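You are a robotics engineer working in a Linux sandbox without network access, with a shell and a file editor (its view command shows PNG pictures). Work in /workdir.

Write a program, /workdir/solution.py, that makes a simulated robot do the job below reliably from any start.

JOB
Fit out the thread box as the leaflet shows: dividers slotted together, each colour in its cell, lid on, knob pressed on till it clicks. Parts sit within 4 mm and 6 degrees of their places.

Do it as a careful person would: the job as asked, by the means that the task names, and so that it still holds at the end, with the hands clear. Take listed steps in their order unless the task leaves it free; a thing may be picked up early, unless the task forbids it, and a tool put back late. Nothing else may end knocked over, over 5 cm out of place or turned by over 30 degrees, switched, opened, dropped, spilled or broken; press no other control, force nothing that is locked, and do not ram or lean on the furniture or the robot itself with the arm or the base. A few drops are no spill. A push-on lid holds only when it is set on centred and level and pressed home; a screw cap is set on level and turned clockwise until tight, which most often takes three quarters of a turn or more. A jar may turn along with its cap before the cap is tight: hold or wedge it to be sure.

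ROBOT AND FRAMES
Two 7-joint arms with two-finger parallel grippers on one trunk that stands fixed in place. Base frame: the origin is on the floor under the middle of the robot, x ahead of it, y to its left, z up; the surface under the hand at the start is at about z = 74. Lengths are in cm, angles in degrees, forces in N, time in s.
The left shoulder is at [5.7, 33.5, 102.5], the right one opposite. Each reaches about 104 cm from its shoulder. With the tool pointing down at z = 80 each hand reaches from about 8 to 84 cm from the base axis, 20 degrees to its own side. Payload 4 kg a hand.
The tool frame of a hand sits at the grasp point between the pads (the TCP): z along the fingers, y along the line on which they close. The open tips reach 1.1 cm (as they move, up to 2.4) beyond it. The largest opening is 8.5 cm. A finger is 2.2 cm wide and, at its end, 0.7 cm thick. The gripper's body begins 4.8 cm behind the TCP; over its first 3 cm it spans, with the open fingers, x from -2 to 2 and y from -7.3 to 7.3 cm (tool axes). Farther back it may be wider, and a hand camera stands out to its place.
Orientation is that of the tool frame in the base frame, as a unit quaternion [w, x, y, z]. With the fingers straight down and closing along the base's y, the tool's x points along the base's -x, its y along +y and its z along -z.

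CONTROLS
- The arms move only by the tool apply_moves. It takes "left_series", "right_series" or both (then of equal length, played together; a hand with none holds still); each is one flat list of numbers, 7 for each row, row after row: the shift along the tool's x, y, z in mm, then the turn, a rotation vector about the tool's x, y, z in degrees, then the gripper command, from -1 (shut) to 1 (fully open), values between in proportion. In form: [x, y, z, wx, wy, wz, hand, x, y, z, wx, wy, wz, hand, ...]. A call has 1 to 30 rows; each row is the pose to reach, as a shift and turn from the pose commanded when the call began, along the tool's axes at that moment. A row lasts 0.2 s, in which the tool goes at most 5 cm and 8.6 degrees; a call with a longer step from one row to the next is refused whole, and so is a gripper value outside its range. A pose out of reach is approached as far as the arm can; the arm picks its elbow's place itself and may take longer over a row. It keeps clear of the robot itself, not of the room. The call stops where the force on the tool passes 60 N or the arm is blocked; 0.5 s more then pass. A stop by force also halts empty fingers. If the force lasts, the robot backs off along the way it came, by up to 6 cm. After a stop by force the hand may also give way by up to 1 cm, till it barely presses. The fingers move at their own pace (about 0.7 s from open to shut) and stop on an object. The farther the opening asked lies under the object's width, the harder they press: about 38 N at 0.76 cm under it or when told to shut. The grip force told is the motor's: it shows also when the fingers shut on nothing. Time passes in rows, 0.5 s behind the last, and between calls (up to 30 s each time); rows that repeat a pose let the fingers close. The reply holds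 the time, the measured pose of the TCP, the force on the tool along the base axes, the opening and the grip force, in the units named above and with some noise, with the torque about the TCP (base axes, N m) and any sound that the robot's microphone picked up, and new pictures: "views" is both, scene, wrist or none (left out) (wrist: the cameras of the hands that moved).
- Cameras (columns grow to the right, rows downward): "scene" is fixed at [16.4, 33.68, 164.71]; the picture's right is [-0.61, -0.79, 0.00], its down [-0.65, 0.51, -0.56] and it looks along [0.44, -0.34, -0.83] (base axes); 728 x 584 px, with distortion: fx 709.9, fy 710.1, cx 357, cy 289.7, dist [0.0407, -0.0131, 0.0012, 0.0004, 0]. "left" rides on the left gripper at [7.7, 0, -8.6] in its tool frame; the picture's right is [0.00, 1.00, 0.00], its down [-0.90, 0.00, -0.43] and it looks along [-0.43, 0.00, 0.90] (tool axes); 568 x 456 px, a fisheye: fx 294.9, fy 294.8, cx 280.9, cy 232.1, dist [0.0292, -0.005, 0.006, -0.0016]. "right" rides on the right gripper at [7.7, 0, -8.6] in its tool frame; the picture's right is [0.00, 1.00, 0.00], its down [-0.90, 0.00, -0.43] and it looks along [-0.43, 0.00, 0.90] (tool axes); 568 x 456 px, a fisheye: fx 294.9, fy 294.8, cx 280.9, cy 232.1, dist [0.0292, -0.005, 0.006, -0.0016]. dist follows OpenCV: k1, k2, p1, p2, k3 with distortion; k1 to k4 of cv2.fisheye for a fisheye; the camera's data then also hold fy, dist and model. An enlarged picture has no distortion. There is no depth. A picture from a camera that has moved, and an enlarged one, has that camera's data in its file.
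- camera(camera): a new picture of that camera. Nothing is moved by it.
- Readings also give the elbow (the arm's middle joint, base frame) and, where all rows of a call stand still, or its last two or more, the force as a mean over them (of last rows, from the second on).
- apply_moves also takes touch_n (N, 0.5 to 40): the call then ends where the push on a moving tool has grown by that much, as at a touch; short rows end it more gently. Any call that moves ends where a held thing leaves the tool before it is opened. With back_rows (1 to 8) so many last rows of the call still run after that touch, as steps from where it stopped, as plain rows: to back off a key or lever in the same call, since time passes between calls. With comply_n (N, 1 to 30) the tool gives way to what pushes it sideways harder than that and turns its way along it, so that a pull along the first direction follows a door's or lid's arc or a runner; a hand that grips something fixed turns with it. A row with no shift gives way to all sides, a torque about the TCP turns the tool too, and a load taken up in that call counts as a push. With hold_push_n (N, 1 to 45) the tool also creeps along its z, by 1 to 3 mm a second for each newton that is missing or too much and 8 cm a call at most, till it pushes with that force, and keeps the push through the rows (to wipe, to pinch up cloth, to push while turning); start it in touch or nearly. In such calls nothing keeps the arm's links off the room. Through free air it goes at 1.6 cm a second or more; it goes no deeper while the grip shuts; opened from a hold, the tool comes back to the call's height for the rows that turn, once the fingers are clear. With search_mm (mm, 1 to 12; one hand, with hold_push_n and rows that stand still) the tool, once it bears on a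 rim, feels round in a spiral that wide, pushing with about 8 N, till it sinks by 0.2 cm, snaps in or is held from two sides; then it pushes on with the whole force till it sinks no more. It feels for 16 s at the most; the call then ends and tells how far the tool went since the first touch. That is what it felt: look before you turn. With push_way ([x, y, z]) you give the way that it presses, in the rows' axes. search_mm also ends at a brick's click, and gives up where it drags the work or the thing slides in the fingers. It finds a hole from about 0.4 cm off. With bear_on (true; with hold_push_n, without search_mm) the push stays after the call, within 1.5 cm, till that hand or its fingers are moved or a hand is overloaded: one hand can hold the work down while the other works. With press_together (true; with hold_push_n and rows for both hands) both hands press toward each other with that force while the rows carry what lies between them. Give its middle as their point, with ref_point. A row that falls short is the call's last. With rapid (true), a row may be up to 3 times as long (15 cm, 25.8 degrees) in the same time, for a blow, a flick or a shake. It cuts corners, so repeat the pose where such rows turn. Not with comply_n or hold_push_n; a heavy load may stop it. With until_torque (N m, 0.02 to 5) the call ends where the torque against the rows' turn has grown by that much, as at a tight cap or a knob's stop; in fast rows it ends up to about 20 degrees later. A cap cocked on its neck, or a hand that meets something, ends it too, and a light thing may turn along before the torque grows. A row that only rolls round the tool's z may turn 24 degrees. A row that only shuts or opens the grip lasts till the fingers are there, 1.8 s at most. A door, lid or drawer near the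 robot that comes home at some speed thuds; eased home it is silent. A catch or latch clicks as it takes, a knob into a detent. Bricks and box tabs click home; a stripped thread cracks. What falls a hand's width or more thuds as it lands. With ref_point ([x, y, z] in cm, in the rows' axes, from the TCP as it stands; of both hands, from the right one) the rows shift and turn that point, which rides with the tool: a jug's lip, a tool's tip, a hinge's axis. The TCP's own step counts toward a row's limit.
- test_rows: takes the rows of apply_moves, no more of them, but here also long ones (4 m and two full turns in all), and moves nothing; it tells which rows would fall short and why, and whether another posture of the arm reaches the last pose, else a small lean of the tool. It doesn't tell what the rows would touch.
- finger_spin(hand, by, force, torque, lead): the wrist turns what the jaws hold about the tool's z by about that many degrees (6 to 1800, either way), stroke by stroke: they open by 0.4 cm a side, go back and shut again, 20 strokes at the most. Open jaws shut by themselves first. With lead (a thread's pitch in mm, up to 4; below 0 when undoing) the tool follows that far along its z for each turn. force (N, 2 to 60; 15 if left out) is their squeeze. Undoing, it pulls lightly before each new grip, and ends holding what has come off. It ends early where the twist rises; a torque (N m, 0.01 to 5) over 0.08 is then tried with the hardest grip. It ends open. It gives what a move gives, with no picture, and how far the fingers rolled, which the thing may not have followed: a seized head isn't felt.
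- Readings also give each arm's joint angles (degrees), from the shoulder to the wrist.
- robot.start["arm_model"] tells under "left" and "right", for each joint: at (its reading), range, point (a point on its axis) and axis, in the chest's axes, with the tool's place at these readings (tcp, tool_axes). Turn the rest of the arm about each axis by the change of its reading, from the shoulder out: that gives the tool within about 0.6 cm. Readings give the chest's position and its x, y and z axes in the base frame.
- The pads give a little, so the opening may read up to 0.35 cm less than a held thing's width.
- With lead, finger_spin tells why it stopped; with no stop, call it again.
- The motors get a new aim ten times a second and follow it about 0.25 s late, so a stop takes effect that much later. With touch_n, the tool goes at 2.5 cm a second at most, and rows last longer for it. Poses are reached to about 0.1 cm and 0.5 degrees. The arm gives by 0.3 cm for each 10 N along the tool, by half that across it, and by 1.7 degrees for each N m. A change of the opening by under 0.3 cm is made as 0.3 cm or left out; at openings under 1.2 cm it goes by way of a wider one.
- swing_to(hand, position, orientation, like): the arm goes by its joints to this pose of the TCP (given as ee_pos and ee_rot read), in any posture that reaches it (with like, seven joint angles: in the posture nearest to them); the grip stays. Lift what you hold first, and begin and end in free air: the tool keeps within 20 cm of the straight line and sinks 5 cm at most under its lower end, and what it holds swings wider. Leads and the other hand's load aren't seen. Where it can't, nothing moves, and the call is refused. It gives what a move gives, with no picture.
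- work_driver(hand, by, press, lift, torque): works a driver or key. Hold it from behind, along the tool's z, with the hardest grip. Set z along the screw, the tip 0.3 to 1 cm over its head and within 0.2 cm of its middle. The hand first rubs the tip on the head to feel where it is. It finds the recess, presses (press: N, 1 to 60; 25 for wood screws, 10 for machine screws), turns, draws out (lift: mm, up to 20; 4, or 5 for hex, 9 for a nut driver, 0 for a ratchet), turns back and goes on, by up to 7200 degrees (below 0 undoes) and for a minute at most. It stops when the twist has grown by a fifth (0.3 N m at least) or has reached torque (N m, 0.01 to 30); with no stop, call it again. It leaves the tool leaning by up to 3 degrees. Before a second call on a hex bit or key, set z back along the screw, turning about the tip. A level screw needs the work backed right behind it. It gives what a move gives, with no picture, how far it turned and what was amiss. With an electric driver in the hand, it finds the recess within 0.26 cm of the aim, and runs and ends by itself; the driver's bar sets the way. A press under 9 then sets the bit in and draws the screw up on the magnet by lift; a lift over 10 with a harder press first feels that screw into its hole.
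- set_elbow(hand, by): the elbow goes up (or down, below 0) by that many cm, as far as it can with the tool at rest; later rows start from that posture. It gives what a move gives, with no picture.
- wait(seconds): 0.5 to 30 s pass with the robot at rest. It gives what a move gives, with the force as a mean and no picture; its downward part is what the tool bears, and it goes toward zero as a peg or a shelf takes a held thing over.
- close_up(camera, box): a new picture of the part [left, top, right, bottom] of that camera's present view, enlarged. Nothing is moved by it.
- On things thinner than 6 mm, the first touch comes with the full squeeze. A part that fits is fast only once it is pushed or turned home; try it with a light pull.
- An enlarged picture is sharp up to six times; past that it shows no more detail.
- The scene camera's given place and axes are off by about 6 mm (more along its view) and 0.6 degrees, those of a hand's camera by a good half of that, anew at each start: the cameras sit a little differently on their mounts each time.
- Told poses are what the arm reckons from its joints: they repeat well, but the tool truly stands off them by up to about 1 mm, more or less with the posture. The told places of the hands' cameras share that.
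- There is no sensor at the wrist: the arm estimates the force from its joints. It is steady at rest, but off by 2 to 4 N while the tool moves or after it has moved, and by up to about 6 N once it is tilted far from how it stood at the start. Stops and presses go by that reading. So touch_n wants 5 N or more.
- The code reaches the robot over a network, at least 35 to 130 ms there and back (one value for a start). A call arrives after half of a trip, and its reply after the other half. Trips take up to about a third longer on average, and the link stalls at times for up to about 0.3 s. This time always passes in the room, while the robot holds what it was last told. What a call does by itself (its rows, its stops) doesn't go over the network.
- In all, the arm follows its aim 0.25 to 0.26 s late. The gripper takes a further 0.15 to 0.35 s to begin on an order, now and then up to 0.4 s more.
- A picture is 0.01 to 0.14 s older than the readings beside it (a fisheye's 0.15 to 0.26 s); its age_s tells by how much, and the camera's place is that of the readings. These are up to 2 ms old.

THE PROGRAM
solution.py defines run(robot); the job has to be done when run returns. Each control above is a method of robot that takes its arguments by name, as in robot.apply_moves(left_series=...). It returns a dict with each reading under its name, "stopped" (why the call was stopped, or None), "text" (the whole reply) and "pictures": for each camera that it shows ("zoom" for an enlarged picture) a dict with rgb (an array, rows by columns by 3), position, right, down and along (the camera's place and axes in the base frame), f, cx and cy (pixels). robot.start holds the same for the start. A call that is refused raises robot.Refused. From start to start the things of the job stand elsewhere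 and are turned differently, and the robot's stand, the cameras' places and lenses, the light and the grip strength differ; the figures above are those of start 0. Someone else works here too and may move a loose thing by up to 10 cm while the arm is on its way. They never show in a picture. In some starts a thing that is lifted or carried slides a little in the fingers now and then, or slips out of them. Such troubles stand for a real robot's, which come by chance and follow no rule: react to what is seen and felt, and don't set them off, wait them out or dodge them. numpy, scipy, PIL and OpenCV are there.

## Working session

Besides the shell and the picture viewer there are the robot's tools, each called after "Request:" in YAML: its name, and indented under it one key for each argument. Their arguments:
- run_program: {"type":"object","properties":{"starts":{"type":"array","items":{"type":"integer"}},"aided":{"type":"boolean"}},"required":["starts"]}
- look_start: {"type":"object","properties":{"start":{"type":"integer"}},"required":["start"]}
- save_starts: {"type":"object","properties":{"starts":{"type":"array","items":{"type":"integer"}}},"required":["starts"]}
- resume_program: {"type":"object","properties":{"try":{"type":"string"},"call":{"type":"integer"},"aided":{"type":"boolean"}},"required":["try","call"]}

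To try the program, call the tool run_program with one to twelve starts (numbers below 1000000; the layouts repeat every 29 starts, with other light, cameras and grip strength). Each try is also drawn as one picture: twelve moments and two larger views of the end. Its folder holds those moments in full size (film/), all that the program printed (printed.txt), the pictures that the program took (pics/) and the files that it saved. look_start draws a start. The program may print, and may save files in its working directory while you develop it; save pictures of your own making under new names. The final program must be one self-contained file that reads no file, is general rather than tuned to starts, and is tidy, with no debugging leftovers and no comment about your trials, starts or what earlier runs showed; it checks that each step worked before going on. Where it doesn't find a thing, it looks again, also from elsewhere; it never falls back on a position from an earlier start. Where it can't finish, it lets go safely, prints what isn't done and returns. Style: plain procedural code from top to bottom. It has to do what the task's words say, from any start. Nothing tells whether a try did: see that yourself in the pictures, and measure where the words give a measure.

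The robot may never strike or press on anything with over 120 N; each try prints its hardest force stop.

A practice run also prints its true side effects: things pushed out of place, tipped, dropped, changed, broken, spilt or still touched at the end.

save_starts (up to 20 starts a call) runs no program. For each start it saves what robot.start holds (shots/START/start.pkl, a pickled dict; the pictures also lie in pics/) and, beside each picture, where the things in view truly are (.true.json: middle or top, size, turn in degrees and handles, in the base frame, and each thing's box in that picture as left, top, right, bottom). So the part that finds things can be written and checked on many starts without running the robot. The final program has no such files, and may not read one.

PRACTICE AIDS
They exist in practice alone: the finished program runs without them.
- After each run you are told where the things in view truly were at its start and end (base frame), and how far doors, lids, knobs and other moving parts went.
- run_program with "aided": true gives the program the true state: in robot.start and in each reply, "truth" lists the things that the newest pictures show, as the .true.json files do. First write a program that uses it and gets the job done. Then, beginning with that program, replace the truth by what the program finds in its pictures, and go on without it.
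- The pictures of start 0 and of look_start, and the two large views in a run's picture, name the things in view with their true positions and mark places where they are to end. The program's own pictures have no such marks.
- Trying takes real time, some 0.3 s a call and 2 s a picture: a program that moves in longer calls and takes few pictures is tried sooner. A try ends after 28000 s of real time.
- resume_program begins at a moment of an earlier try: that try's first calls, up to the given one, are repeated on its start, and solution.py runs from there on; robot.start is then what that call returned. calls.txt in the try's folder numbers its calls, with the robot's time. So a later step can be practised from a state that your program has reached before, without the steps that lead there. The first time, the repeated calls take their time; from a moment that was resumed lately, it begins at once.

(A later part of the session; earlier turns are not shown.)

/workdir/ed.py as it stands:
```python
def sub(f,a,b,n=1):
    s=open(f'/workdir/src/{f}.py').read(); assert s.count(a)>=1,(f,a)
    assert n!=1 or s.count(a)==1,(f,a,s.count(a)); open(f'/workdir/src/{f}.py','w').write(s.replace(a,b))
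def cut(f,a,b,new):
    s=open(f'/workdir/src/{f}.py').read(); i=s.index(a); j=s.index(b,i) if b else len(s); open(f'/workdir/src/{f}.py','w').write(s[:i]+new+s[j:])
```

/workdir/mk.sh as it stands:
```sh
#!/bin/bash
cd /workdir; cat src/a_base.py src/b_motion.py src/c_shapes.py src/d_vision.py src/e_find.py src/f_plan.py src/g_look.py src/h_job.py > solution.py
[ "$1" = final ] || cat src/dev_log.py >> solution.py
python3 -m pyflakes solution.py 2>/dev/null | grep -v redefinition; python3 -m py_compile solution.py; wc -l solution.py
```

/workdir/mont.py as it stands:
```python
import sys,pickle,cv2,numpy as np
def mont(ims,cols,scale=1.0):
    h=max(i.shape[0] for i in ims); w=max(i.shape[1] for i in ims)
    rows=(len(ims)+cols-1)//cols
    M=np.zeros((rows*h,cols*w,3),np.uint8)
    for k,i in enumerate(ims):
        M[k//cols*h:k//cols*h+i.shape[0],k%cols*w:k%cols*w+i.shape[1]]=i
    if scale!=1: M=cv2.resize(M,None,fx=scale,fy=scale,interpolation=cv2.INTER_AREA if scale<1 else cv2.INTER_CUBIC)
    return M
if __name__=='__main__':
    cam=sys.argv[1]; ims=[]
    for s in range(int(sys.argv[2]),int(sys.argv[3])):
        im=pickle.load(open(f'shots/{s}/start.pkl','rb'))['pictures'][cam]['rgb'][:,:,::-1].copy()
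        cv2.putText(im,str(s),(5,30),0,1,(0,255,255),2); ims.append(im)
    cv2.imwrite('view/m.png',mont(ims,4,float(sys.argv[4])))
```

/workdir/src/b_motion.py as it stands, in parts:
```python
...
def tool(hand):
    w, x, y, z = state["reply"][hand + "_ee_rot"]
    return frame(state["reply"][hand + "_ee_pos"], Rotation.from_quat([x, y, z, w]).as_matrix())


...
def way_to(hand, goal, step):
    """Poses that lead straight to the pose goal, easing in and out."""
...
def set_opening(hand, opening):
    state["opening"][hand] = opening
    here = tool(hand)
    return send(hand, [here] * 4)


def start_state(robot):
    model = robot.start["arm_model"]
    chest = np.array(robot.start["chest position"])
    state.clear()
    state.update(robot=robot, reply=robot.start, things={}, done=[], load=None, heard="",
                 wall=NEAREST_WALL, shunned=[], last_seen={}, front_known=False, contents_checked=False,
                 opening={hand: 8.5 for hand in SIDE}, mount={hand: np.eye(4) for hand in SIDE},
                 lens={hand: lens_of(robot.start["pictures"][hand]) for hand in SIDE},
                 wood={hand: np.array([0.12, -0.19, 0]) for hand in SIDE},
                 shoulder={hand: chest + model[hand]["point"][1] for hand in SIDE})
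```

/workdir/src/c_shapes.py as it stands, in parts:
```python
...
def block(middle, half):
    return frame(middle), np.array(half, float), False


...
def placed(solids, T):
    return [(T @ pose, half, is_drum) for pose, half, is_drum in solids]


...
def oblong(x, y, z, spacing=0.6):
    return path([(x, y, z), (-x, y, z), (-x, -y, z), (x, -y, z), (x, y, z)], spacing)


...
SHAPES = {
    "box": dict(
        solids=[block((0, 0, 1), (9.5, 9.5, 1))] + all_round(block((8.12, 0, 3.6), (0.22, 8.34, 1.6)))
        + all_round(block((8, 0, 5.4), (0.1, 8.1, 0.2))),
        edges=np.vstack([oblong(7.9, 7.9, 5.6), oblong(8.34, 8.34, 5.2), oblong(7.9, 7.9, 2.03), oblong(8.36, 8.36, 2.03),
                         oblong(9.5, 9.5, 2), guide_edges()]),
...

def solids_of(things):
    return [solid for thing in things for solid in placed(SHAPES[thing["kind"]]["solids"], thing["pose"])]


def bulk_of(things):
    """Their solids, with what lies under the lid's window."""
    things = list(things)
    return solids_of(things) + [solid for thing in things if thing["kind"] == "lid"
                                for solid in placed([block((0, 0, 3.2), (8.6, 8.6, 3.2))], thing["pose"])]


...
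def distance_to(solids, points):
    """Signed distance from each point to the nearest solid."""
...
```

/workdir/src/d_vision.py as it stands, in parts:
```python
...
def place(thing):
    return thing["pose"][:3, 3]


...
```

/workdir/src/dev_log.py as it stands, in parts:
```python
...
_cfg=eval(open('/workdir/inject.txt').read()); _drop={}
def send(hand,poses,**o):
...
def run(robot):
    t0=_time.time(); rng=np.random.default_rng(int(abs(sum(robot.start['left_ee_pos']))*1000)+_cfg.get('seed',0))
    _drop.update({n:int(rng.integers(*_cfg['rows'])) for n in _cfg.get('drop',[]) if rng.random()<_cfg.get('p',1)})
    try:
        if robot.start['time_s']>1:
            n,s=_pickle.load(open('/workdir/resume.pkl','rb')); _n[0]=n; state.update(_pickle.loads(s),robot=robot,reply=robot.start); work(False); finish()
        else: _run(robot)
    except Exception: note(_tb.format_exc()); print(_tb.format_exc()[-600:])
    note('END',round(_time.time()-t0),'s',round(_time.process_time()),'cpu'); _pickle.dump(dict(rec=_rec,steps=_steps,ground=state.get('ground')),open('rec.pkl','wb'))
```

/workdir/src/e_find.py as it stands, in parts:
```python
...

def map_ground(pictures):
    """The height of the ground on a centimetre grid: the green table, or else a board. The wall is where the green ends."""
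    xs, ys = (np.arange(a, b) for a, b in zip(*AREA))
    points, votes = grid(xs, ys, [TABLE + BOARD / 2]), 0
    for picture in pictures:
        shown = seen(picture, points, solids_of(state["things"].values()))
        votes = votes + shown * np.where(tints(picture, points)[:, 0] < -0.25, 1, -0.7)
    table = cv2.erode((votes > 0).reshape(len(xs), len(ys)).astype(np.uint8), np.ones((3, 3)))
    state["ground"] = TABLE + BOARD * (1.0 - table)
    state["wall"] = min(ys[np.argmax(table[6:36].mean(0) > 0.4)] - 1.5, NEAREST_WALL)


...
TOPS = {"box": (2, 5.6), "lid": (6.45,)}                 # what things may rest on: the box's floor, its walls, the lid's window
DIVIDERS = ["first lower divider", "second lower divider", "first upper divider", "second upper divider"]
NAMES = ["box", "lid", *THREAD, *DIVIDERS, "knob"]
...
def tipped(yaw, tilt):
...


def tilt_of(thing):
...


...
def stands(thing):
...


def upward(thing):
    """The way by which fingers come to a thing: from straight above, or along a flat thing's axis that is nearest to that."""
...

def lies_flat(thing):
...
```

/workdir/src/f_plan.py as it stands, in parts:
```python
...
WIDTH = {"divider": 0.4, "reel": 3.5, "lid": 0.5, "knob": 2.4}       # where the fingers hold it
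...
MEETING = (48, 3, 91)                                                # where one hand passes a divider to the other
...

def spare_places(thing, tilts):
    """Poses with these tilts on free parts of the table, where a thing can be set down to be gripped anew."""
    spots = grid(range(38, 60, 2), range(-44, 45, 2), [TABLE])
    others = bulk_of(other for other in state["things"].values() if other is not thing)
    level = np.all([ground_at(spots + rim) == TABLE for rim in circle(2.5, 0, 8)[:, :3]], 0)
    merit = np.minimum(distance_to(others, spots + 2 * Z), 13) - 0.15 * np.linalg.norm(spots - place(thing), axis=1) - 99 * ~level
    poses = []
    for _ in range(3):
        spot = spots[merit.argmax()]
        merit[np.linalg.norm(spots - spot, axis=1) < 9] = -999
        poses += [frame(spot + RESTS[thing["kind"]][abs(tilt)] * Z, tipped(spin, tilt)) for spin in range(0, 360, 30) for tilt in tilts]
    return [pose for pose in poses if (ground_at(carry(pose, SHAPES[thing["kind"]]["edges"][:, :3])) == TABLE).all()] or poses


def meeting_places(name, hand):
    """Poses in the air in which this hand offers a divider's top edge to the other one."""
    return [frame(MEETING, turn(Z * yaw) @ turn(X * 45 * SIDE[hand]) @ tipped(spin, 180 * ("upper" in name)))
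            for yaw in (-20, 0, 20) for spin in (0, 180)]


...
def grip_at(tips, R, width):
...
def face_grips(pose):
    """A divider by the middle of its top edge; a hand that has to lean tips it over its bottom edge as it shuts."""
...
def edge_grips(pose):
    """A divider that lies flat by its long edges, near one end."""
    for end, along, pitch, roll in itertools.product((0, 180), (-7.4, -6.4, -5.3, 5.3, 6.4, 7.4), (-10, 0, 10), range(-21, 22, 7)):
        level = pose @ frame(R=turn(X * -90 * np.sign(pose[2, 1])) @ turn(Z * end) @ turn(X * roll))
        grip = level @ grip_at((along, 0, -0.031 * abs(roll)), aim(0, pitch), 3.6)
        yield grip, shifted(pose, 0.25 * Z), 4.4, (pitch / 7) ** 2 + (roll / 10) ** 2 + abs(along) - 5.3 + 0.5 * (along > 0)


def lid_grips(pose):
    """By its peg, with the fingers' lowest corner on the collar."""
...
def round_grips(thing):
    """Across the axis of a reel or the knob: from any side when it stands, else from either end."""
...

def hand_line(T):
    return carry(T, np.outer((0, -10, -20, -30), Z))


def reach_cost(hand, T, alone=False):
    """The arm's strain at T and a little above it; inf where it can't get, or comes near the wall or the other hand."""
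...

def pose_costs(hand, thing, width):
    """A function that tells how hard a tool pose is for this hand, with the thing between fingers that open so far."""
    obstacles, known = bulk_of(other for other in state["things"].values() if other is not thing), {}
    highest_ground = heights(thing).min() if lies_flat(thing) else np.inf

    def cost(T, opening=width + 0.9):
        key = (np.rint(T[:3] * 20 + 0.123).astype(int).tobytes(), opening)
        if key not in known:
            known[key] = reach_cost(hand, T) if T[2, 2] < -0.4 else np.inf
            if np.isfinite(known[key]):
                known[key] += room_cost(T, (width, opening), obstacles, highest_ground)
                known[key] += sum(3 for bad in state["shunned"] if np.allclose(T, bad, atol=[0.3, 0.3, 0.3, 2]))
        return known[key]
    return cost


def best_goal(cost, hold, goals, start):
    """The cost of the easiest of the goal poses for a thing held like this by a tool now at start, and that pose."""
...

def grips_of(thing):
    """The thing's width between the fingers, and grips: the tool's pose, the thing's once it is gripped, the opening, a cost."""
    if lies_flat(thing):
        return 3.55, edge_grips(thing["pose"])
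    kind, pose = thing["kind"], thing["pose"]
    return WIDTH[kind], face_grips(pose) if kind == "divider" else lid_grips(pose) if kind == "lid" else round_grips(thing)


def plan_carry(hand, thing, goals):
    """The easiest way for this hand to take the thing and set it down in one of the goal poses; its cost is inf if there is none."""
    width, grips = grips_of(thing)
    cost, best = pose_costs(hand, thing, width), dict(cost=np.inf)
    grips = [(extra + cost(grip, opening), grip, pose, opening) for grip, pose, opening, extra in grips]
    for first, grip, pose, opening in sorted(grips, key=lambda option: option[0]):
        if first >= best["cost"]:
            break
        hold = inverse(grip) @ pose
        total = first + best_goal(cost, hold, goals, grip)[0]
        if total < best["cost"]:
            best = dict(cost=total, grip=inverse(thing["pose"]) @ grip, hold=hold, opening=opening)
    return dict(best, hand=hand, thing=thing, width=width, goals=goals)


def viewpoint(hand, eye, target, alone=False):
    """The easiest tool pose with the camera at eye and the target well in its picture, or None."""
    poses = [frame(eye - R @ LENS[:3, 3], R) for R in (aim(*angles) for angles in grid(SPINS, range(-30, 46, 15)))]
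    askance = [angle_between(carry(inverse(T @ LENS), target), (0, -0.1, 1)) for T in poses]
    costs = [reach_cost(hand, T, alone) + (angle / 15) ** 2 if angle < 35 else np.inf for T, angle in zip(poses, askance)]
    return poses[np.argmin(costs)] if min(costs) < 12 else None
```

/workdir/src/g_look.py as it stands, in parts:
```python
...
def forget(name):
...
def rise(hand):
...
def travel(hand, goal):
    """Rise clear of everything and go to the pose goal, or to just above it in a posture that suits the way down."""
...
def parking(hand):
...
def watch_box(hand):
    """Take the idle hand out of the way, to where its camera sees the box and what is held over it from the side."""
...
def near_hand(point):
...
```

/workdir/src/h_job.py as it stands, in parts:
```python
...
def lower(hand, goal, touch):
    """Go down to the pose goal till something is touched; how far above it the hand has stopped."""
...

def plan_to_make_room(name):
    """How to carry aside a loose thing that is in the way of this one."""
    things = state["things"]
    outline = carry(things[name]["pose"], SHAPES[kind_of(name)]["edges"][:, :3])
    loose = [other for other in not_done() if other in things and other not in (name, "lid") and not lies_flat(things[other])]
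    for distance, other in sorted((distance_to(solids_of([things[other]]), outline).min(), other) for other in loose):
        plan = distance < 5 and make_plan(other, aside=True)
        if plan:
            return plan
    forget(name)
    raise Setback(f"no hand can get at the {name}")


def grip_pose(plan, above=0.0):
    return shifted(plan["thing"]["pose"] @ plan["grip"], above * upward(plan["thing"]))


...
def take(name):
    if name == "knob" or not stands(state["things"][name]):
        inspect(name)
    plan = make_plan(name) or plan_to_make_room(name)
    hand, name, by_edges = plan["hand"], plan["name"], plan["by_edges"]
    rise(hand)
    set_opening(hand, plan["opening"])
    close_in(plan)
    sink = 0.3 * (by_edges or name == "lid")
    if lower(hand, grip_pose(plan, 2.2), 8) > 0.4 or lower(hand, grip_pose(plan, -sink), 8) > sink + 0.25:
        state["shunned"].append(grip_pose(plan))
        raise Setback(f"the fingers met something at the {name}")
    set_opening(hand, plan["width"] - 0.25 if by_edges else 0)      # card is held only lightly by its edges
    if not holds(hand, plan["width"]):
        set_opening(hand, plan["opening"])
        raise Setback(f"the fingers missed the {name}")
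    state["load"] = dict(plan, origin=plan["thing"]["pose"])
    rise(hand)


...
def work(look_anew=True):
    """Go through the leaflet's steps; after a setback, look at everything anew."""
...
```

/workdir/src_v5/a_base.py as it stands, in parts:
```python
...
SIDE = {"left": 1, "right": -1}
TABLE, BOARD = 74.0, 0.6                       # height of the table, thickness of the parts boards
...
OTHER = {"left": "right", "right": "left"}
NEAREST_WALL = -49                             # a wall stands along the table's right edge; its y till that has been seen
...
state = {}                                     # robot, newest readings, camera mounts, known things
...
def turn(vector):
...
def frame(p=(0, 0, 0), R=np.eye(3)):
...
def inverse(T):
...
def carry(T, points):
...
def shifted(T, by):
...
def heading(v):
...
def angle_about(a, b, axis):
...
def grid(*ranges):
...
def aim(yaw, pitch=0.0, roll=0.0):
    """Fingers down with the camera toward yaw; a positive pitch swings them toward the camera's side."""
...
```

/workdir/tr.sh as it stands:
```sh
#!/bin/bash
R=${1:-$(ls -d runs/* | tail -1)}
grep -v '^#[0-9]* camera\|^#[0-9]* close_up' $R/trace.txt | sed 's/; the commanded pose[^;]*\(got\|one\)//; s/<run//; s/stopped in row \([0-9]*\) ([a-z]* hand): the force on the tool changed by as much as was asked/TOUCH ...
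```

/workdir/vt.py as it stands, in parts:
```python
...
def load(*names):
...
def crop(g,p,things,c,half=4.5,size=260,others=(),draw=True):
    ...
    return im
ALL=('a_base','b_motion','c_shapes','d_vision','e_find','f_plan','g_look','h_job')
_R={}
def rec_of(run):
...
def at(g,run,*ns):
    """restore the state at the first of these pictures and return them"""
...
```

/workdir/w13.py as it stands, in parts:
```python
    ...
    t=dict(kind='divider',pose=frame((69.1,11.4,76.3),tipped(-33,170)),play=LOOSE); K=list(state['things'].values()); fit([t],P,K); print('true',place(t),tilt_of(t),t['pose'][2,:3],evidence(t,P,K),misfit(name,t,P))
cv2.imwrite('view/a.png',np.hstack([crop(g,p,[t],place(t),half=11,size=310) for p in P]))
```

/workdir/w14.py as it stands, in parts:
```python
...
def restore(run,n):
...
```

```bash
cd /workdir; export OMP_NUM_THREADS=1; cp -r src src_v6; python3 - <<'E'
from ed import *
sub('e_find','''    table = cv2.erode((votes > 0).reshape(len(xs), len(ys)).astype(np.uint8), np.ones((3, 3)))
    state["ground"] = TABLE + BOARD * (1.0 - table)
    state["wall"] = min(ys[np.argmax(table[6:36].mean(0) > 0.4)] - 1.5, NEAREST_WALL)
''','''    covered = (votes <= 0).reshape(len(xs), len(ys)).astype(np.uint8)
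    boards = cv2.dilate(cv2.erode(covered, np.ones((7, 7))), np.ones((9, 9)))      # smaller patches are loose things
    state["ground"] = TABLE + BOARD * boards
    state["wall"] = min(ys[np.argmax(covered[6:36].mean(0) < 0.5)] - 0.5, NEAREST_WALL)
''')
E
cat > w15.py <<'E'
from w14 import *
P=at(g,'023_start169',*[r['n'] for r in rec_of('023_start169')['rec'] if 164<r['n']<184]); state['robot']=Rb
t=dict(state['things']['second upper divider']); print(t['pose'])
cv2.imwrite('view/a.png',np.vstack([np.hstack([crop(g,p,[t],place(t),11,400,draw=d) for p in P[:4]]) for d in (0,)]))
restore('023_start169',186);
for h in SIDE:
  G=[(round(reach_cost(h,T,True),1),round(c,1),T) for T,p,o,c in edge_grips(t['pose'])]; print(h,sum(np.isfinite(x[0]) for x in G),len(G))
  G=[(round(reach_cost(h,T,True),1),round(c,1),T) for T,p,o,c in face_grips(t['pose'])]; print(h,sum(np.isfinite(x[0]) for x in G),len(G))
E
python3 w15.py
```

```text
[[ 0.    0.48  0.88 73.92]
 [ 1.   -0.   -0.   26.64]
 [ 0.    0.88 -0.48 75.78]
 [ 0.    0.    0.    1.  ]]
left 0 252
left 471 494
right 0 252
right 226 494
```

View /workdir/view/a.png

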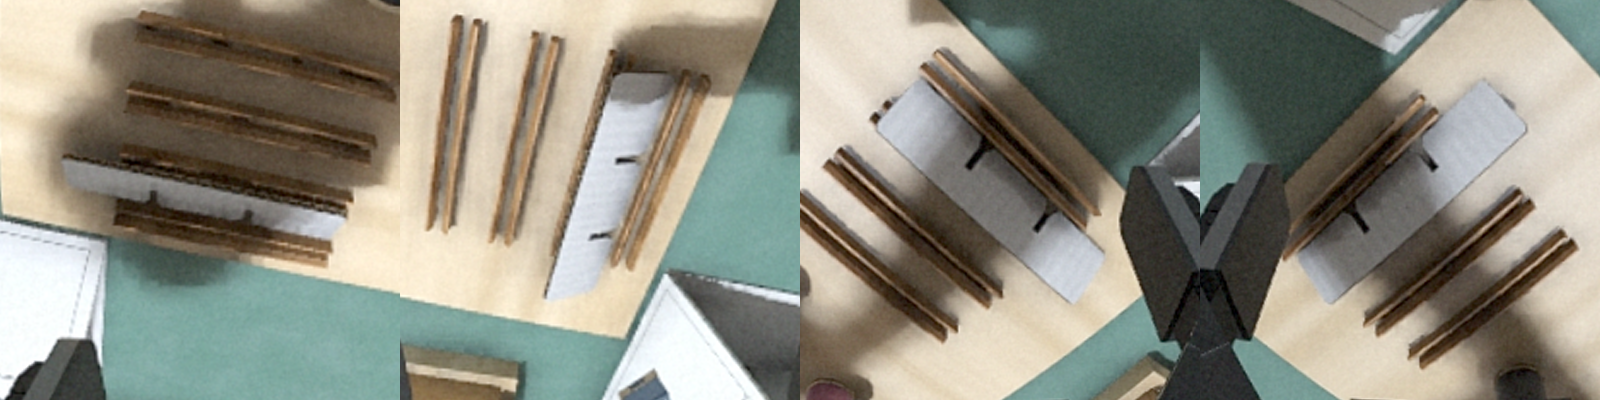

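```bash
cd /workdir; export OMP_NUM_THREADS=1; python3 - <<'E'
from ed import *
sub('f_plan','(-10, 0, 10), range(-21, 22, 7)):','(-10, 0, 10), range(-35, 36, 7)):')
sub('f_plan','''    return [frame(MEETING, turn(Z * yaw) @ turn(X * 45 * SIDE[hand]) @ tipped(spin, 180 * ("upper" in name)))
            for yaw in (-20, 0, 20) for spin in (0, 180)]''','''    return [frame(MEETING, turn(Z * yaw) @ turn(X * lean * SIDE[hand]) @ tipped(spin, 180 * ("upper" in name)))
            for yaw, lean, spin in grid((-20, 0, 20), (45, 60), (0, 180))]''')
sub('h_job','''    return shifted(plan["thing"]["pose"] @ plan["grip"], above * upward(plan["thing"]))''','''    T = plan["thing"]["pose"] @ plan["grip"]
    return shifted(T, above * (-T[:3, 2] if plan["by_edges"] else upward(plan["thing"])))''')
sub('h_job','''    set_opening(hand, plan["width"] - 0.25 if by_edges else 0)      # card is held only lightly by its edges''','''    set_opening(hand, abs(plan["hold"][1, 1:3]) @ (0.4, 3.6) - 0.3 if by_edges else 0)      # card is held only lightly by its edges''')
E
cat > w15.py <<'E'
from w14 import *
restore('023_start169',186); t=state['things']['second upper divider']
for name in ('second upper divider','second lower divider'):
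  for h in SIDE:
    p=plan_carry(h,t,meeting_places(name,h)); print(h,p['cost'])
    if np.isfinite(p['cost']):
        G=t['pose']@p['grip']; c,goal=best_goal(pose_costs(h,t,3.55),p['hold'],p['goals'],G); E=goal@inverse(p['hold']); print(G[:3],c,E[:3],goal[:3],sep='\n')
        print([round(reach_cost(OTHER[h],T,True),1) for T,_,_,c in face_grips(goal) if c==0])
E
python3 w15.py; python3 - <<'E'
import pickle
for r in ('023_start170','023_start163','023_start164','023_start167'):
    R=pickle.load(open(f'/workdir/runs/{r}/rec.pkl','rb'))
    for n,s in R['steps'].items():
        s=pickle.loads(s)
        if len(s['done'])==13 and s['contents_checked'] and not s['load']: print(r,n,s['things']['lid']['pose'][:3,3].round(1),s['things']['box']['pose'][:3,3].round(1))
E
```

```text
023_start170 514 [ 72.6 -34.9  74.7] [58.1  0.9 74. ]
023_start170 718 [ 56.1 -20.9  74.7] [58.1  1.  74. ]
023_start163 508 [ 70.  -26.4  74.7] [67.6  3.8 74. ]
023_start164 717 [ 77.7 -40.7  74.7] [71.3 -5.8 74. ]
023_start167 662 [ 72.6 -27.8  74.7] [69.2 -5.2 74. ]Traceback (most recent call last):
  File "/workdir/w15.py", line 2, in <module>
    restore('023_start169',186); t=state['things']['second upper divider']
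                                   ~~~~~~~~~~~~~~~^^^^^^^^^^^^^^^^^^^^^^^^
KeyError: 'second upper divider'
```

```bash
cd /workdir; export OMP_NUM_THREADS=1; cat >> w14.py <<'E'
def step(run,n):
    R=rec_of(run); k=max(k for k in R['steps'] if k<=n); r=[r for r in R['rec'] if r['n']<=k][-1]; state.update(pickle.loads(R['steps'][k]),reply=dict(r['reply']),robot=Rb)
    for h in SIDE:
        x,y,z,w=Rotation.from_matrix(parking(h)[:3,:3]).as_quat(); state['reply'].update({h+'_ee_pos':parking(h)[:3,3],h+'_ee_rot':(w,x,y,z)})
E
sed -i "s/restore('023_start169',186)/step('023_start169',186)/" w15.py; python3 w15.py
```

```text
left 8.693904852771022
[[-0.   -1.   -0.01 73.93]
 [-1.    0.    0.   31.94]
 [-0.    0.01 -1.   77.2 ]]
0.24191759814841796
[[ 0.94 -0.34 -0.01 43.03]
 [-0.34 -0.94 -0.03  4.85]
 [ 0.    0.03 -1.   92.17]]
[[-0.94  0.17  0.3  48.  ]
 [ 0.34  0.47  0.81  3.  ]
 [-0.    0.87 -0.5  91.  ]]
[np.float64(2.3), np.float64(2.3)]
right inf
left 9.005470192854583
[[ 0.    1.   -0.01 73.93]
 [ 1.   -0.    0.   21.34]
 [ 0.   -0.01 -1.   77.2 ]]
0.34370240160027
[[ 0.94 -0.18 -0.29 43.36]
 [-0.34 -0.5  -0.8   5.74]
 [ 0.    0.85 -0.53 91.62]]
[[ 0.94  0.17 -0.3  48.  ]
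 [-0.34  0.47 -0.81  3.  ]
 [ 0.    0.87  0.5  91.  ]]
[np.float64(2.3), np.float64(2.3)]
right inf
```

```bash
cd /workdir; cat > rs.py <<'E'
import sys,pickle
R=pickle.load(open(f'runs/{sys.argv[1]}/rec.pkl','rb')); n=max(k for k in R['steps'] if k<=int(sys.argv[2]))
pickle.dump((n,R['steps'][n]),open('resume.pkl','wb')); print(n); print(''.join(open(f'runs/{sys.argv[1]}/calls.txt').readlines()[n-2:n+2]))
E
python3 rs.py 023_start169 170; echo "dict(only=DIVIDERS,setbacks=4)" > inject.txt; ./mk.sh
```

```text
164
163 366.3 s apply_moves
164 366.4 s camera
165 399.1 s apply_moves
166 399.2 s camera

1829 solution.py
```

```bash
cd /workdir; python3 - <<'E'
from ed import *
sub('dev_log',"n,s=_pickle.load(open('/workdir/resume.pkl','rb'));","robot.start.setdefault('arm_model',_pickle.load(open('/workdir/shots/3/start.pkl','rb'))['arm_model']); n,s=_pickle.load(open('/workdir/resume.pkl','rb'));")
E
./mk.sh
```

```text
1829 solution.py
```

Request:
resume_program:
  try: "023_start169"
  call: 164
  aided: true

```text
start 169: the program ran to its end; ended at 936 s after 228 calls; force stops 0; side effects: none; picture: runs/024_start169/film.png
truly, at the start (base frame, cm): thread box middle [63.9, -1.4, 76.8], turned -85.0 degrees; slotted divider middle [64.9, 28.2, 76.4], turned -90.0 degrees; slotted divider middle [68.7, 28.2, 76.4], turned -90.0 degrees; slotted divider middle [72.5, 28.2, 76.4], turned -90.0 degrees; slotted divider middle [76.3, 28.2, 76.4], turned -90.0 degrees; red reel middle [50.8, 31.5, 77.5], turned -90.0 degrees; orange reel middle [52.2, 38.3, 77.5], turned 177.0 degrees; yellow reel middle [42.5, 38.0, 75.7], turned -93.0 degrees; green reel middle [49.5, -31.9, 77.5], turned -48.0 degrees; blue reel middle [47.9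, 22.5, 77.5], turned -165.0 degrees; purple reel middle [50.9, -17.7, 77.5], turned 61.0 degrees; pink reel middle [54.3, 23.0, 77.5], turned -139.0 degrees; white reel middle [48.2, 12.5, 76.9], turned -118.0 degrees; black reel middle [58.3, 31.5, 77.5], turned -90.0 degrees; window lid middle [66.4, -35.7, 78.2], turned 89.0 degrees; lid knob middle [47.6, -42.1, 75.7], turned -25.0 degrees
truly, at the end (base frame, cm): 
Setback: the fingers met something at the second upper divider.
Setback: the fingers met something at the second upper divider.
Setback: the fingers missed the second upper divider.
Setback: the fingers missed the second upper divider.
Setback: the fingers met something at the second upper divider.
Not done: second upper divider, red, orange, yellow, green, blue, purple, pink, white, black, lid, knob.
```

```bash
cd /workdir; ./tr.sh runs/024_start169 | grep -v 'travel<survey\|travel<park\|travel<look_from\|steer\|travel<watch' | cut -c1-230 | head -90
```

```text
STEP at 164
INSPECT 164 second upper divider [73.89 26.66 75.69] y90.2 t119.2 ev0.44
PLAN second upper divider left cost 9.1 final False from second upper divider [73.89 26.66 75.69] y90.2 t119.2
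#176 t406 set_opening<take l n4  p[69.22, 9.15, 89.46] y60p45r0 F[-1.3, -0.2, 2.1] g4.45/0 q[43, 64, 13, 45, 34, 80, -105] e8 d[-0.1  0.1 -0.5][0.1 0.1 0.5]  
#177 t412 travel<close_in l n30  p[73.65, 30.4, 85.14] y-79p-2r-1 F[-1.2, -1.3, 0.4] g4.49/0 q[-6, 64, -32, 40, 31, 81, 64] e38 d[ 0.7  0.2 -0.3][-0.4 -0.1 -0. ]  
#178 t414 travel<close_in l n4  p[73.85, 31.95, 84.84] y-90p-0r1 F[-1.1, -0.9, -0.3] g4.49/0 q[-8, 67, -34, 36, 31, 84, 78] e39 d[-0.6 -0.1 -0.1][ 0.2 -0.1 -0. ]  
   refit [179] OK ev0.53 moved0.08 second upper divider [73.83 26.71 75.69] y90.0 t119.6
#180 t418 lower<close_in l n15 {'touch_n': 8} p[73.96, 31.99, 79.53] y-90p-0r2 F[-0.3, -0.6, 0.1] g4.45/0 q[-8, 70, -35, 38, 33, 79, 77] e39 d[ 0.3  0.1 -0.1][-0.2  0.   0.1]  
   refit [181] OK ev0.53 moved0.02 second upper divider [73.83 26.69 75.69] y90.0 t119.3
#182 t418 lower<take l n1 {'touch_n': 8} p[73.87, 31.96, 79.31] y-90p-1r2 F[-0.3, -0.2, -0.5] g4.49/0 q[-8, 70, -35, 39, 34, 79, 77] e39 d[-0.4  0.1 -0.4][ 0.2  0.4 -0.3]  
#183 t421 lower<take l n7 {'touch_n': 8} p[74.01, 31.95, 77.52] y-90p-0r1 F[-1.7, -0.3, 1.4] g4.49/0 q[-9, 71, -34, 42, 34, 75, 76] e40 d[ 1.6 -0.3  6.7][-0.2 -0.7  0.1] TOUCH7 
SETBACK the fingers met something at the second upper divider
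#184 t423 rise<travel l n7  p[73.97, 31.86, 84.79] y-90p-1r1 F[-1.8, 0.1, -0.9] g4.49/0 q[-7, 67, -34, 36, 32, 84, 78] e39 d[-0.4 -0.9 -0.3][0.2 0.6 0. ]  
#187 t435 set_opening<open_wide l n4  p[43.99, 31.11, 101.94] y-0p-0r0 F[-1.1, -0.1, -0.1] g8.47/0 q[-17, 13, -25, 98, 6, 70, -9] e36 d[0. 0. 0.][0. 0. 0.]  
STOCK [] missing; wall -59.5
     yellow [42.51 38.06 75.75] y87.7 t90.0 ev0.41
     second upper divider [73.86 26.67 75.88] y90.2 t118.0 ev0.44
STEP at 213
INSPECT 213 second upper divider [73.93 26.65 75.7 ] y90.1 t118.7 ev0.44
PLAN second upper divider left cost 9.4 final False from second upper divider [73.93 26.65 75.7 ] y90.1 t118.7
#228 t536 set_opening<take l n4  p[69.07, 9.27, 89.52] y59p45r0 F[-1.5, 0.5, 1.4] g4.45/0 q[49, 64, 30, 47, 18, 76, -99] e5 d[ 0.1 -0.1  0.3][-0.5 -0.2  0.1]  
#229 t539 travel<close_in l n14  p[73.87, 21.41, 84.77] y90p0r-1 F[-1.8, -0.2, 0.1] g4.45/0 q[13, 65, 13, 34, -12, 82, -96] e25 d[-0.9  0.7 -0.5][ 0.2 -0.1  0.3]  
   refit [230] OK ev0.55 moved0.10 second upper divider [73.99 26.69 75.75] y90.0 t119.2
#231 t543 lower<close_in l n15 {'touch_n': 8} p[74.04, 21.4, 79.62] y90p0r-2 F[-1.4, -0.6, 1.0] g4.45/0 q[13, 69, 13, 35, -12, 79, -95] e25 d[-0.3  0.   0.4][0.1 0.3 0. ]  
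   refit [232] OK ev0.54 moved0.06 second upper divider [73.98 26.64 75.73] y90.0 t118.9
#233 t544 lower<take l n1 {'touch_n': 8} p[74.06, 21.28, 79.43] y90p-1r-1 F[-1.0, 0.0, 0.6] g4.45/0 q[13, 68, 12, 37, -12, 76, -95] e25 d[ 0.3 -0.8  0.5][-0.2 -0.1 -0.1]  
#234 t546 lower<take l n8 {'touch_n': 8} p[74.24, 21.38, 77.45] y90p-0r-0 F[-0.3, -0.1, 7.3] g4.56/1 q[13, 69, 12, 38, -12, 74, -95] e25 d[2.4 0.4 5.7][ 0.1 -0.5  0. ]  
SETBACK the fingers met something at the second upper divider
#235 t548 rise<travel l n7  p[74.08, 21.43, 84.25] y90p-0r-1 F[-1.1, -0.9, 0.2] g4.45/0 q[12, 66, 13, 33, -12, 83, -96] e25 d[-1.6  0.5 -5.6][ 0.   0.5 -0. ]  
#238 t560 set_opening<open_wide l n4  p[44.02, 30.94, 101.97] y0p-0r0 F[0.0, -0.4, 0.0] g8.53/0 q[-2, 12, -6, 98, 1, 70, -4] e34 d[0. 0. 0.][0. 0. 0.]  
STOCK [] missing; wall -59.5
     yellow [42.46 38.1  75.75] y88.2 t90.0 ev0.41
     second upper divider [74.03 26.71 75.6 ] y89.3 t116.5 ev0.44
STEP at 264
INSPECT 264 second upper divider [73.91 26.68 75.72] y90.3 t119.0 ev0.43
PLAN second upper divider left cost 9.5 final False from second upper divider [73.91 26.68 75.72] y90.3 t119.0
#278 t659 set_opening<take l n4  p[69.34, 9.24, 89.46] y60p45r0 F[-1.2, -1.1, 2.2] g4.45/0 q[50, 66, 33, 45, 16, 77, -98] e4 d[0.1 0.3 0. ][-0.  -0.1 -0.2]  
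#279 t662 travel<close_in l n14  p[73.86, 31.99, 84.8] y90p0r-1 F[-1.2, -0.8, 0.6] g4.45/0 q[5, 63, 16, 38, -14, 81, -86] e30 d[-0.5  0.2 -0.4][ 0.   0.1 -0.1]  
   refit [280] OK ev0.47 moved0.13 second upper divider [73.97 26.63 75.61] y90.0 t118.3
#281 t666 lower<close_in l n16 {'touch_n': 8} p[73.98, 32.0, 79.44] y90p-1r-0 F[-0.9, -0.3, 0.9] g4.45/0 q[5, 66, 15, 43, -15, 73, -85] e30 d[-0.   0.3  0.6][-0.   0.1  0.1]  
   refit [282] OK ev0.44 moved0.19 second upper divider [73.99 26.65 75.8 ] y90.0 t119.2
#283 t667 lower<take l n1 {'touch_n': 8} p[74.09, 31.91, 79.37] y90p0r-1 F[-1.2, 0.1, 0.0] g4.45/0 q[5, 67, 16, 40, -14, 76, -85] e30 d[ 0.2 -0.3 -0.7][0.1 0.1 0.2]  
#284 t669 lower<take l n7 {'touch_n': 8} p[74.24, 31.94, 77.45] y90p0r-0 F[-1.0, -0.5, 5.4] g4.52/1 q[6, 68, 15, 42, -15, 72, -85] e30 d[ 2.2 -0.   5.1][-0.  -0.7 -0.1]  
#285 t670 set_opening<take l n4  p[74.19, 31.95, 77.57] y90p0r-0 F[-2.7, -0.9, 7.5] g4.11/23 q[6, 67, 15, 43, -15, 72, -85] e30 d[-0.5  0.1  1.2][-0.2 -0.3  0.2]  
#286 t672 set_opening<take l n4  p[74.17, 31.95, 77.62] y90p-0r0 F[-1.7, -1.1, -0.6] g4.45/0 q[6, 66, 15, 44, -15, 71, -84] e30 d[-0.2  0.   0.5][-0.2 -0.4 -0.1]  
SETBACK the fingers missed the second upper divider
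#287 t674 rise<travel l n6  p[74.2, 31.96, 84.15] y90p-0r-1 F[-0.8, -0.6, 0.2] g4.45/0 q[5, 64, 16, 37, -14, 81, -86] e30 d[ 0.3  0.1 -6.5][0.2 1.1 0.1]  
#290 t686 set_opening<open_wide l n4  p[43.99, 30.96, 102.01] y0p-0r0 F[-0.4, 0.0, 0.0] g8.53/0 q[0, 12, -4, 98, 1, 70, -4] e34 d[0. 0. 0.][0. 0. 0.]  
STOCK [] missing; wall -59.5
     yellow [42.48 38.07 75.75] y87.4 t90.0 ev0.41
     second upper divider [74.33 26.7  75.56] y89.4 t116.9 ev0.43
STEP at 316
INSPECT 316 second upper divider [74.25 26.59 75.7 ] y89.8 t117.4 ev0.45
PLAN second upper divider left cost 9.5 final False from second upper divider [74.25 26.59 75.7 ] y89.8 t117.4
#330 t784 set_opening<take l n4  p[69.61, 9.21, 89.5] y60p45r-0 F[-0.5, -0.2, 1.8] g4.39/0 q[46, 65, 21, 44, 26, 79, -102] e6 d[0.  0.  0.3][0. 0. 0.]  
#331 t788 travel<close_in l n14  p[74.2, 31.92, 84.82] y90p0r0 F[-1.3, 0.0, 0.1] g4.39/0 q[2, 62, 4, 39, -3, 78, -90] e32 d[-0.6  0.3  0. ][0.2 0.2 0.1]  
   refit [332] OK ev0.46 moved0.10 second upper divider [74.25 26.68 75.72] y89.8 t118.1
#333 t791 lower<close_in l n15 {'touch_n': 8} p[74.32, 31.98, 79.54] y90p0r-0 F[-1.4, -0.8, 0.3] g4.39/0 q[2, 66, 4, 42, -3, 73, -89] e32 d[ 0.4  0.1 -0.2][-0.1 -0.1  0. ]  
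   refit [334] OK ev0.43 moved0.08 second upper divider [74.3  26.62 75.74] y89.9 t117.5
#335 t792 lower<take l n1 {'touch_n': 8} p[74.25, 31.9, 79.35] y90p-0r1 F[-1.2, -0.9, 0.6] g4.39/0 q[2, 65, 3, 44, -3, 71, -89] e32 d[-0.3 -0.2 -0.1][-0.2 -0.1 -0.1]  
#336 t794 lower<take l n7 {'touch_n': 8} p[74.5, 31.94, 77.39] y90p0r1 F[-1.4, -0.3, 6.0] g4.52/2 q[2, 66, 4, 44, -4, 69, -89] e32 d[2.  0.2 5.3][ 0.2 -0.3 -0.1]  
#337 t796 set_opening<take l n4  p[74.46, 31.95, 77.49] y90p0r1 F[-3.5, -0.3, 7.1] g4.11/23 q[2, 66, 4, 44, -4, 69, -89] e32 d[-0.4  0.1  1. ][-0.1 -0.1 -0. ]  
#338 t798 set_opening<take l n4  p[74.45, 31.95, 77.57] y90p-0r1 F[-0.8, 0.0, 0.6] g4.45/0 q[2, 66, 4, 45, -4, 68, -89] e32 d[-0.1  0.   0.8][-0.2 -0.5 -0. ]  
SETBACK the fingers missed the second upper divider
#339 t800 rise<travel l n7  p[74.48, 31.89, 84.09] y90p0r0 F[-2.2, 0.0, -0.2] g4.45/0 q[2, 63, 4, 39, -4, 78, -89] e32 d[ 0.3 -0.6 -7.6][0.1 1.1 0. ]  
#342 t812 set_opening<open_wide l n4  p[43.97, 30.98, 102.05] y-0p0r-0 F[-1.0, -0.8, 0.5] g8.47/0 q[-12, 13, -18, 98, 4, 70, -7] e35 d[0. 0. 0.][ 0.  -0.  -0.6]  
STOCK [] missing; wall -59.5
     yellow [42.55 38.06 75.75] y87.6 t90.0 ev0.41
     second upper divider [74.44 26.65 75.7 ] y89.9 t117.1 ev0.45
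STEP at 368
INSPECT 368 second upper divider [74.45 26.63 75.66] y89.6 t116.5 ev0.46
PLAN second upper divider left cost 10.0 final False from second upper divider [74.45 26.63 75.66] y89.6 t116.5
#383 t914 set_opening<take l n4  p[69.81, 9.19, 89.55] y60p45r0 F[-1.8, -0.4, 2.4] g4.49/0 q[48, 65, 29, 44, 19, 78, -99] e5 d[-0.1  0.  -0.1][ 0.3 -0.4 -0.1]  
#384 t917 travel<close_in l n14  p[74.28, 31.96, 84.78] y90p0r1 F[-1.1, -1.0, 0.9] g4.49/0 q[4, 62, 12, 41, -11, 77, -86] e31 d[-1.7  0.3 -0.8][0.2 0.3 0. ]  
   refit [385] OK ev0.44 moved0.09 second upper divider [74.5  26.69 75.7 ] y89.8 t117.1
#386 t921 lower<close_in l n15 {'touch_n': 8} p[74.44, 32.0, 79.55] y90p0r1 F[-1.5, -0.3, -1.1] g4.49/0 q[4, 65, 12, 44, -11, 71, -86] e30 d[-0.1  0.2  0.2][-0.   0.1 -0. ]  
   refit [387] OK ev0.39 moved0.18 second upper divider [74.52 26.57 75.57] y89.9 t116.7
#388 t922 lower<take l n2 {'touch_n': 8} p[74.49, 31.87, 79.22] y90p-0r1 F[-1.6, -0.3, -1.3] g4.49/0 q[4, 65, 12, 44, -12, 71, -86] e31 d[ 0.5 -0.1  0.5][-0.2  0.3 -0. ]  
#389 t924 lower<take l n8 {'touch_n': 8} p[74.58, 31.86, 77.44] y90p-0r2 F[-1.9, 0.1, 2.5] g4.35/0 q[4, 66, 12, 46, -12, 68, -86] e30 d[ 0.8 -0.2  7.7][-0.1 -0.4  0.1] TOUCH8 
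SETBACK the fingers met something at the second upper divider
#390 t926 rise<travel l n7  p[74.5, 31.86, 84.82] y90p-0r2 F[-1.6, -0.6, -1.2] g4.35/0 q[4, 61, 12, 42, -11, 76, -86] e31 d[-0.8  0.  -0.5][-0.2 -0.  -0.2]  
END 543 s 59 cpu
```

```bash
cd /workdir; export OMP_NUM_THREADS=1; cat > w15.py <<'E'
from w14 import *
P=at(g,'023_start169',*[r['n'] for r in rec_of('023_start169')['rec'] if 164<r['n']<184]); state['robot']=Rb
R=rec_of('023_start169'); s=pickle.loads(R['steps'][min(R['steps'])])
E=np.vstack([oblong(6.0,0.55,-0.8,0.25),oblong(6.0,0.55,-1.8,0.25)])
SHAPES['rail']=dict(solids=[block((0,0,-1.3),(6,.55,.5))],edges=E,barrels=[])
T=[dict(kind='rail',pose=frame(place(s['things'][n]),turn(Z*heading(s['things'][n]['pose'][:3,0])))) for n in DIVIDERS]
cv2.imwrite('view/a.png',np.vstack([np.hstack([crop(g,p,T,place(T[1]),9,760,draw=d) for p in (P[1],P[3])]) for d in (1,)]))
E
python3 w15.py
```

```text
(no output)
```

View /workdir/view/a.png

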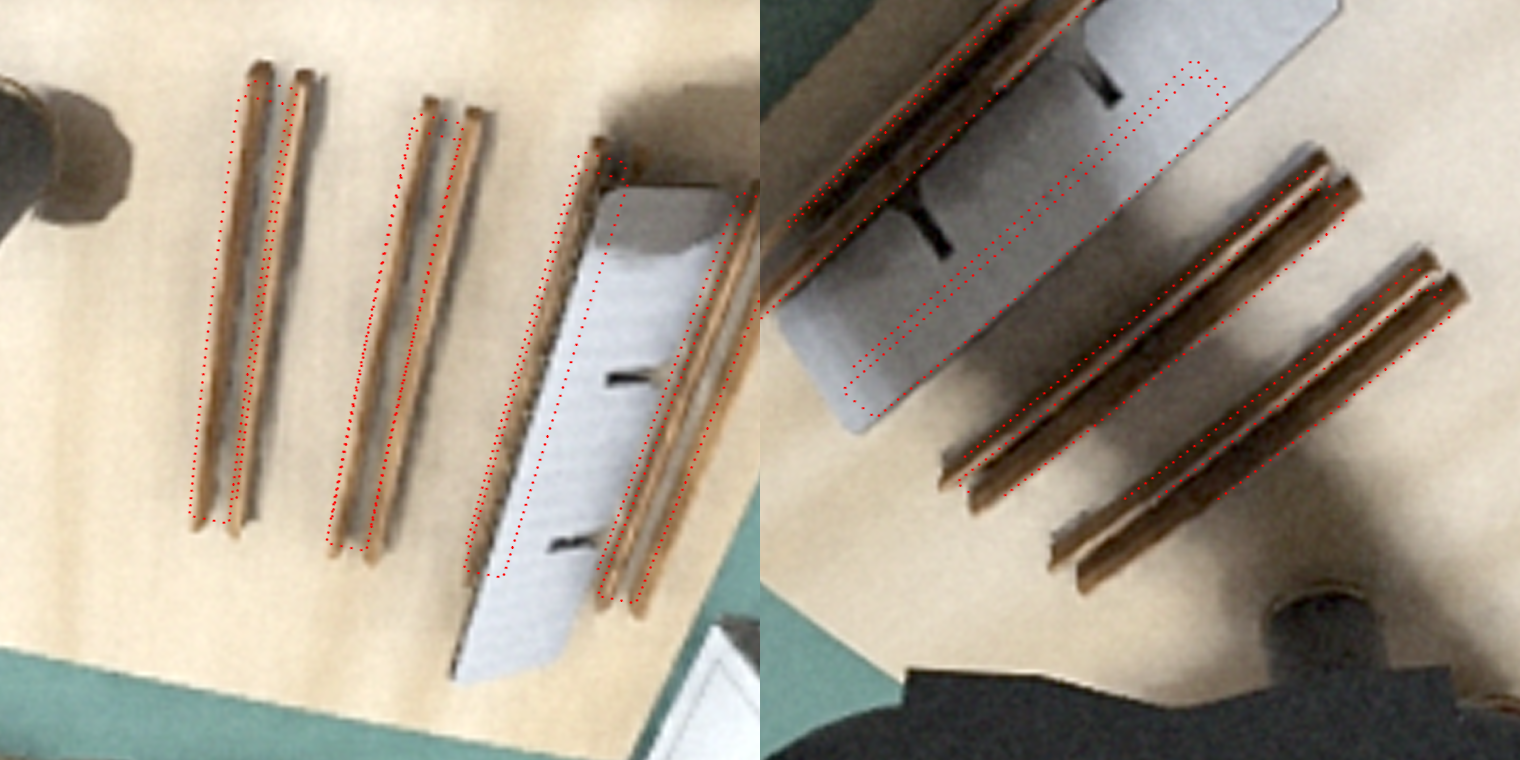

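```bash
cd /workdir; export OMP_NUM_THREADS=1; python3 - <<'E'
from ed import *
sub('b_motion','wall=NEAREST_WALL, shunned=[],','wall=NEAREST_WALL, rails=[], shunned=[],')
sub('g_look','''    map_ground(pictures)
''','''    map_ground(pictures)
    racked = [things[name]["pose"] for name in DIVIDERS if name in things and stands(things[name])]
    state["rails"] = [solid for T in racked for solid in placed([RAILS], frame(T[:3, 3], turn(Z * heading(T[:3, 0]))))]
''')
sub('c_shapes','''

def solids_of(things):''','''RAILS = block((0, 0, -1.3), (6.25, 0.62, 0.5))      # the rack's pair of rails round a divider's foot


def solids_of(things):''')
sub('f_plan','(-7.4, -6.4, -5.3, 5.3, 6.4, 7.4)','(-7.9, -7.4, -6.4, -5.3, 5.3, 6.4, 7.4, 7.9)')
sub('f_plan','''def pose_costs(hand, thing, width):
    """A function that tells how hard a tool pose is for this hand, with the thing between fingers that open so far."""
    obstacles, known = bulk_of(other for other in state["things"].values() if other is not thing), {}
''','''def obstacles_to(thing):
    return bulk_of(other for other in state["things"].values() if other is not thing) + state["rails"]


def pose_costs(hand, thing, width):
    """A function that tells how hard a tool pose is for this hand, with the thing between fingers that open so far."""
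    obstacles, known = obstacles_to(thing), {}
''')
sub('f_plan','''    others = bulk_of(other for other in state["things"].values() if other is not thing)
''','')
sub('f_plan','distance_to(others, spots + 2 * Z)','distance_to(obstacles_to(thing), spots + 2 * Z)')
sub('f_plan','''def obstacles_to(thing):
    return bulk_of(other for other in state["things"].values() if other is not thing) + state["rails"]


''','')
sub('f_plan','''def spare_places(thing, tilts):''','''def obstacles_to(thing):
    return bulk_of(other for other in state["things"].values() if other is not thing) + state["rails"]


def spare_places(thing, tilts):''')
sub('f_plan','''def hand_line(T):''','''def end_grips(pose):
    """A lying reel by its two ends."""
    for side, pitch, depth in itertools.product((90, -90), (-30, -15, 0, 15, 30), (0.4, -0.4)):
        R = aim(heading(pose[:3, 2]) + side, pitch)
        R = turn(R[:, 0] * angle_about(R[:, 1], pose[:3, 2] * np.sign(R[:, 1] @ pose[:3, 2]), R[:, 0])) @ R
        yield grip_at(pose[:3, 3] + depth * R[:, 2], R, 5.8), pose, 7, 6 - depth + (pitch / 35) ** 2


def hand_line(T):''')
cut('f_plan','def grips_of(thing):','def viewpoint','''def grips_of(thing):
    """Grips by the thing's width between the fingers; each is the tool's pose, the thing's once gripped, the opening and a cost."""
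    kind, pose = thing["kind"], thing["pose"]
    if kind == "divider":
        return {3.55: edge_grips(pose)} if lies_flat(thing) else {WIDTH[kind]: face_grips(pose)}
    if kind == "reel" and abs(tilt_of(thing) - 90) < 30:
        return {WIDTH[kind]: round_grips(thing), 5.8: end_grips(pose)}
    return {WIDTH[kind]: lid_grips(pose) if kind == "lid" else round_grips(thing)}


def plan_carry(hand, thing, goals):
    """The easiest way for this hand to take the thing and set it down in one of the goal poses; its cost is inf if there is none."""
    best = dict(cost=np.inf)
    for width, grips in grips_of(thing).items():
        cost = pose_costs(hand, thing, width)
        grips = [(extra + cost(grip, opening), grip, pose, opening) for grip, pose, opening, extra in grips]
        for first, grip, pose, opening in sorted(grips, key=lambda option: option[0]):
            if first >= best["cost"]:
                break
            hold = inverse(grip) @ pose
            total = first + best_goal(cost, hold, goals, grip)[0]
            if total < best["cost"]:
                best = dict(cost=total, grip=inverse(thing["pose"]) @ grip, hold=hold, width=width, opening=opening)
    return dict(best, hand=hand, thing=thing, goals=goals)


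''')
sub('h_job','''def plan_to_make_room(name):''','''def draw_out(name):
    """Press the shut fingertips on a divider that no grip can take, and draw it into the open."""
    thing = state["things"][name]
    hand, outline = near_hand(place(thing)), carry(thing["pose"], SHAPES["divider"]["edges"][::4, :3])
    watch_box(OTHER[hand])
    cost, options = pose_costs(hand, thing, 0), []
    for way in (7 * turn(Z * (heading(thing["pose"][:3, 0]) + quarter)) @ X for quarter in range(0, 360, 90)):
        room = np.array([distance_to(obstacles_to(thing), outline + share * way) for share in np.arange(1, 9) / 8])
        hindrance = 20 * max(-room.min() - 0.15, 0) - np.minimum(room[-1], 3).mean() + 0.05 * way[0]
        for along, yaw, pitch in grid((-5, 0, 5), range(0, 360, 30), (0, 20)):
            T = grip_at(carry(thing["pose"], along * X) + 0.8 * Z, aim(yaw, pitch), 0)
            options.append((hindrance + cost(T, 0) + cost(shifted(T, way), 0) + 0.1 * abs(along), T, way))
    total, T, way = min(options, key=lambda option: option[0])
    if np.isfinite(total):
        rise(hand)
        set_opening(hand, 0)
        travel(hand, T)
        lower(hand, shifted(T, -2 * Z), 6)
        send(hand, way_to(hand, shifted(tool(hand), way), 0.5), hold_push_n=7, push_way=(-T[2, :3]).tolist(), touch_n=15)
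        rise(hand)


def plan_to_make_room(name):''')
sub('h_job','''            return plan
    forget(name)
''','''            return plan
    if name in DIVIDERS:
        draw_out(name)
    forget(name)
''')
sub('dev_log',"state.update(_pickle.loads(s),robot=robot,reply=robot.start); work(False)","state.update(_pickle.loads(s),robot=robot,reply=robot.start); exec(_cfg.get('pre','')); work(False)")
E
cat > rs.py <<'E'
import sys,pickle
from vt import *
g=load(*ALL); globals().update(g)
R=pickle.load(open(f'runs/{sys.argv[1]}/rec.pkl','rb')); n=max(k for k in R['steps'] if k<=int(sys.argv[2]))
s=pickle.loads(R['steps'][n]); T=pickle.loads(R['steps'][min(R['steps'])])['things']
s.setdefault('rails',[x for d in DIVIDERS for x in placed([RAILS],frame(place(T[d]),turn(Z*heading(T[d]['pose'][:3,0]))))])
pickle.dump((n,pickle.dumps(s)),open('resume.pkl','wb')); print(n)
E
python3 rs.py 023_start169 170;  ./mk.sh; cat > w15.py <<'E'
from w14 import *
step('023_start169',186); state.update(pickle.loads(pickle.load(open('resume.pkl','rb'))[1])); t=state['things']['second upper divider']
for name in ('second upper divider',):
  for h in SIDE:
    p=plan_carry(h,t,meeting_places(name,h)); print(h,p['cost'])
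    if np.isfinite(p['cost']):
        G=t['pose']@p['grip']; c,goal=best_goal(pose_costs(h,t,3.55),p['hold'],p['goals'],G); E=goal@inverse(p['hold']); print(G[:3],c,E[:3],goal[:3],sep='\n')
        print([round(reach_cost(OTHER[h],T,True),1) for T,_,_,c in face_grips(goal) if c==0])
E
python3 w15.py
```

```text
164
1870 solution.py
left 10.880054157683249
[[ 0.    1.   -0.01 73.93]
 [ 1.   -0.    0.   20.24]
 [ 0.   -0.01 -1.   77.2 ]]
0.42560464389765584
[[-0.94 -0.34  0.01 54.  ]
 [-0.34  0.94 -0.03  5.23]
 [-0.   -0.03 -1.   92.17]]
[[-0.94 -0.17 -0.3  48.  ]
 [-0.34  0.47  0.81  3.  ]
 [-0.    0.87 -0.5  91.  ]]
[np.float64(0.0), np.float64(0.6)]
right inf
```

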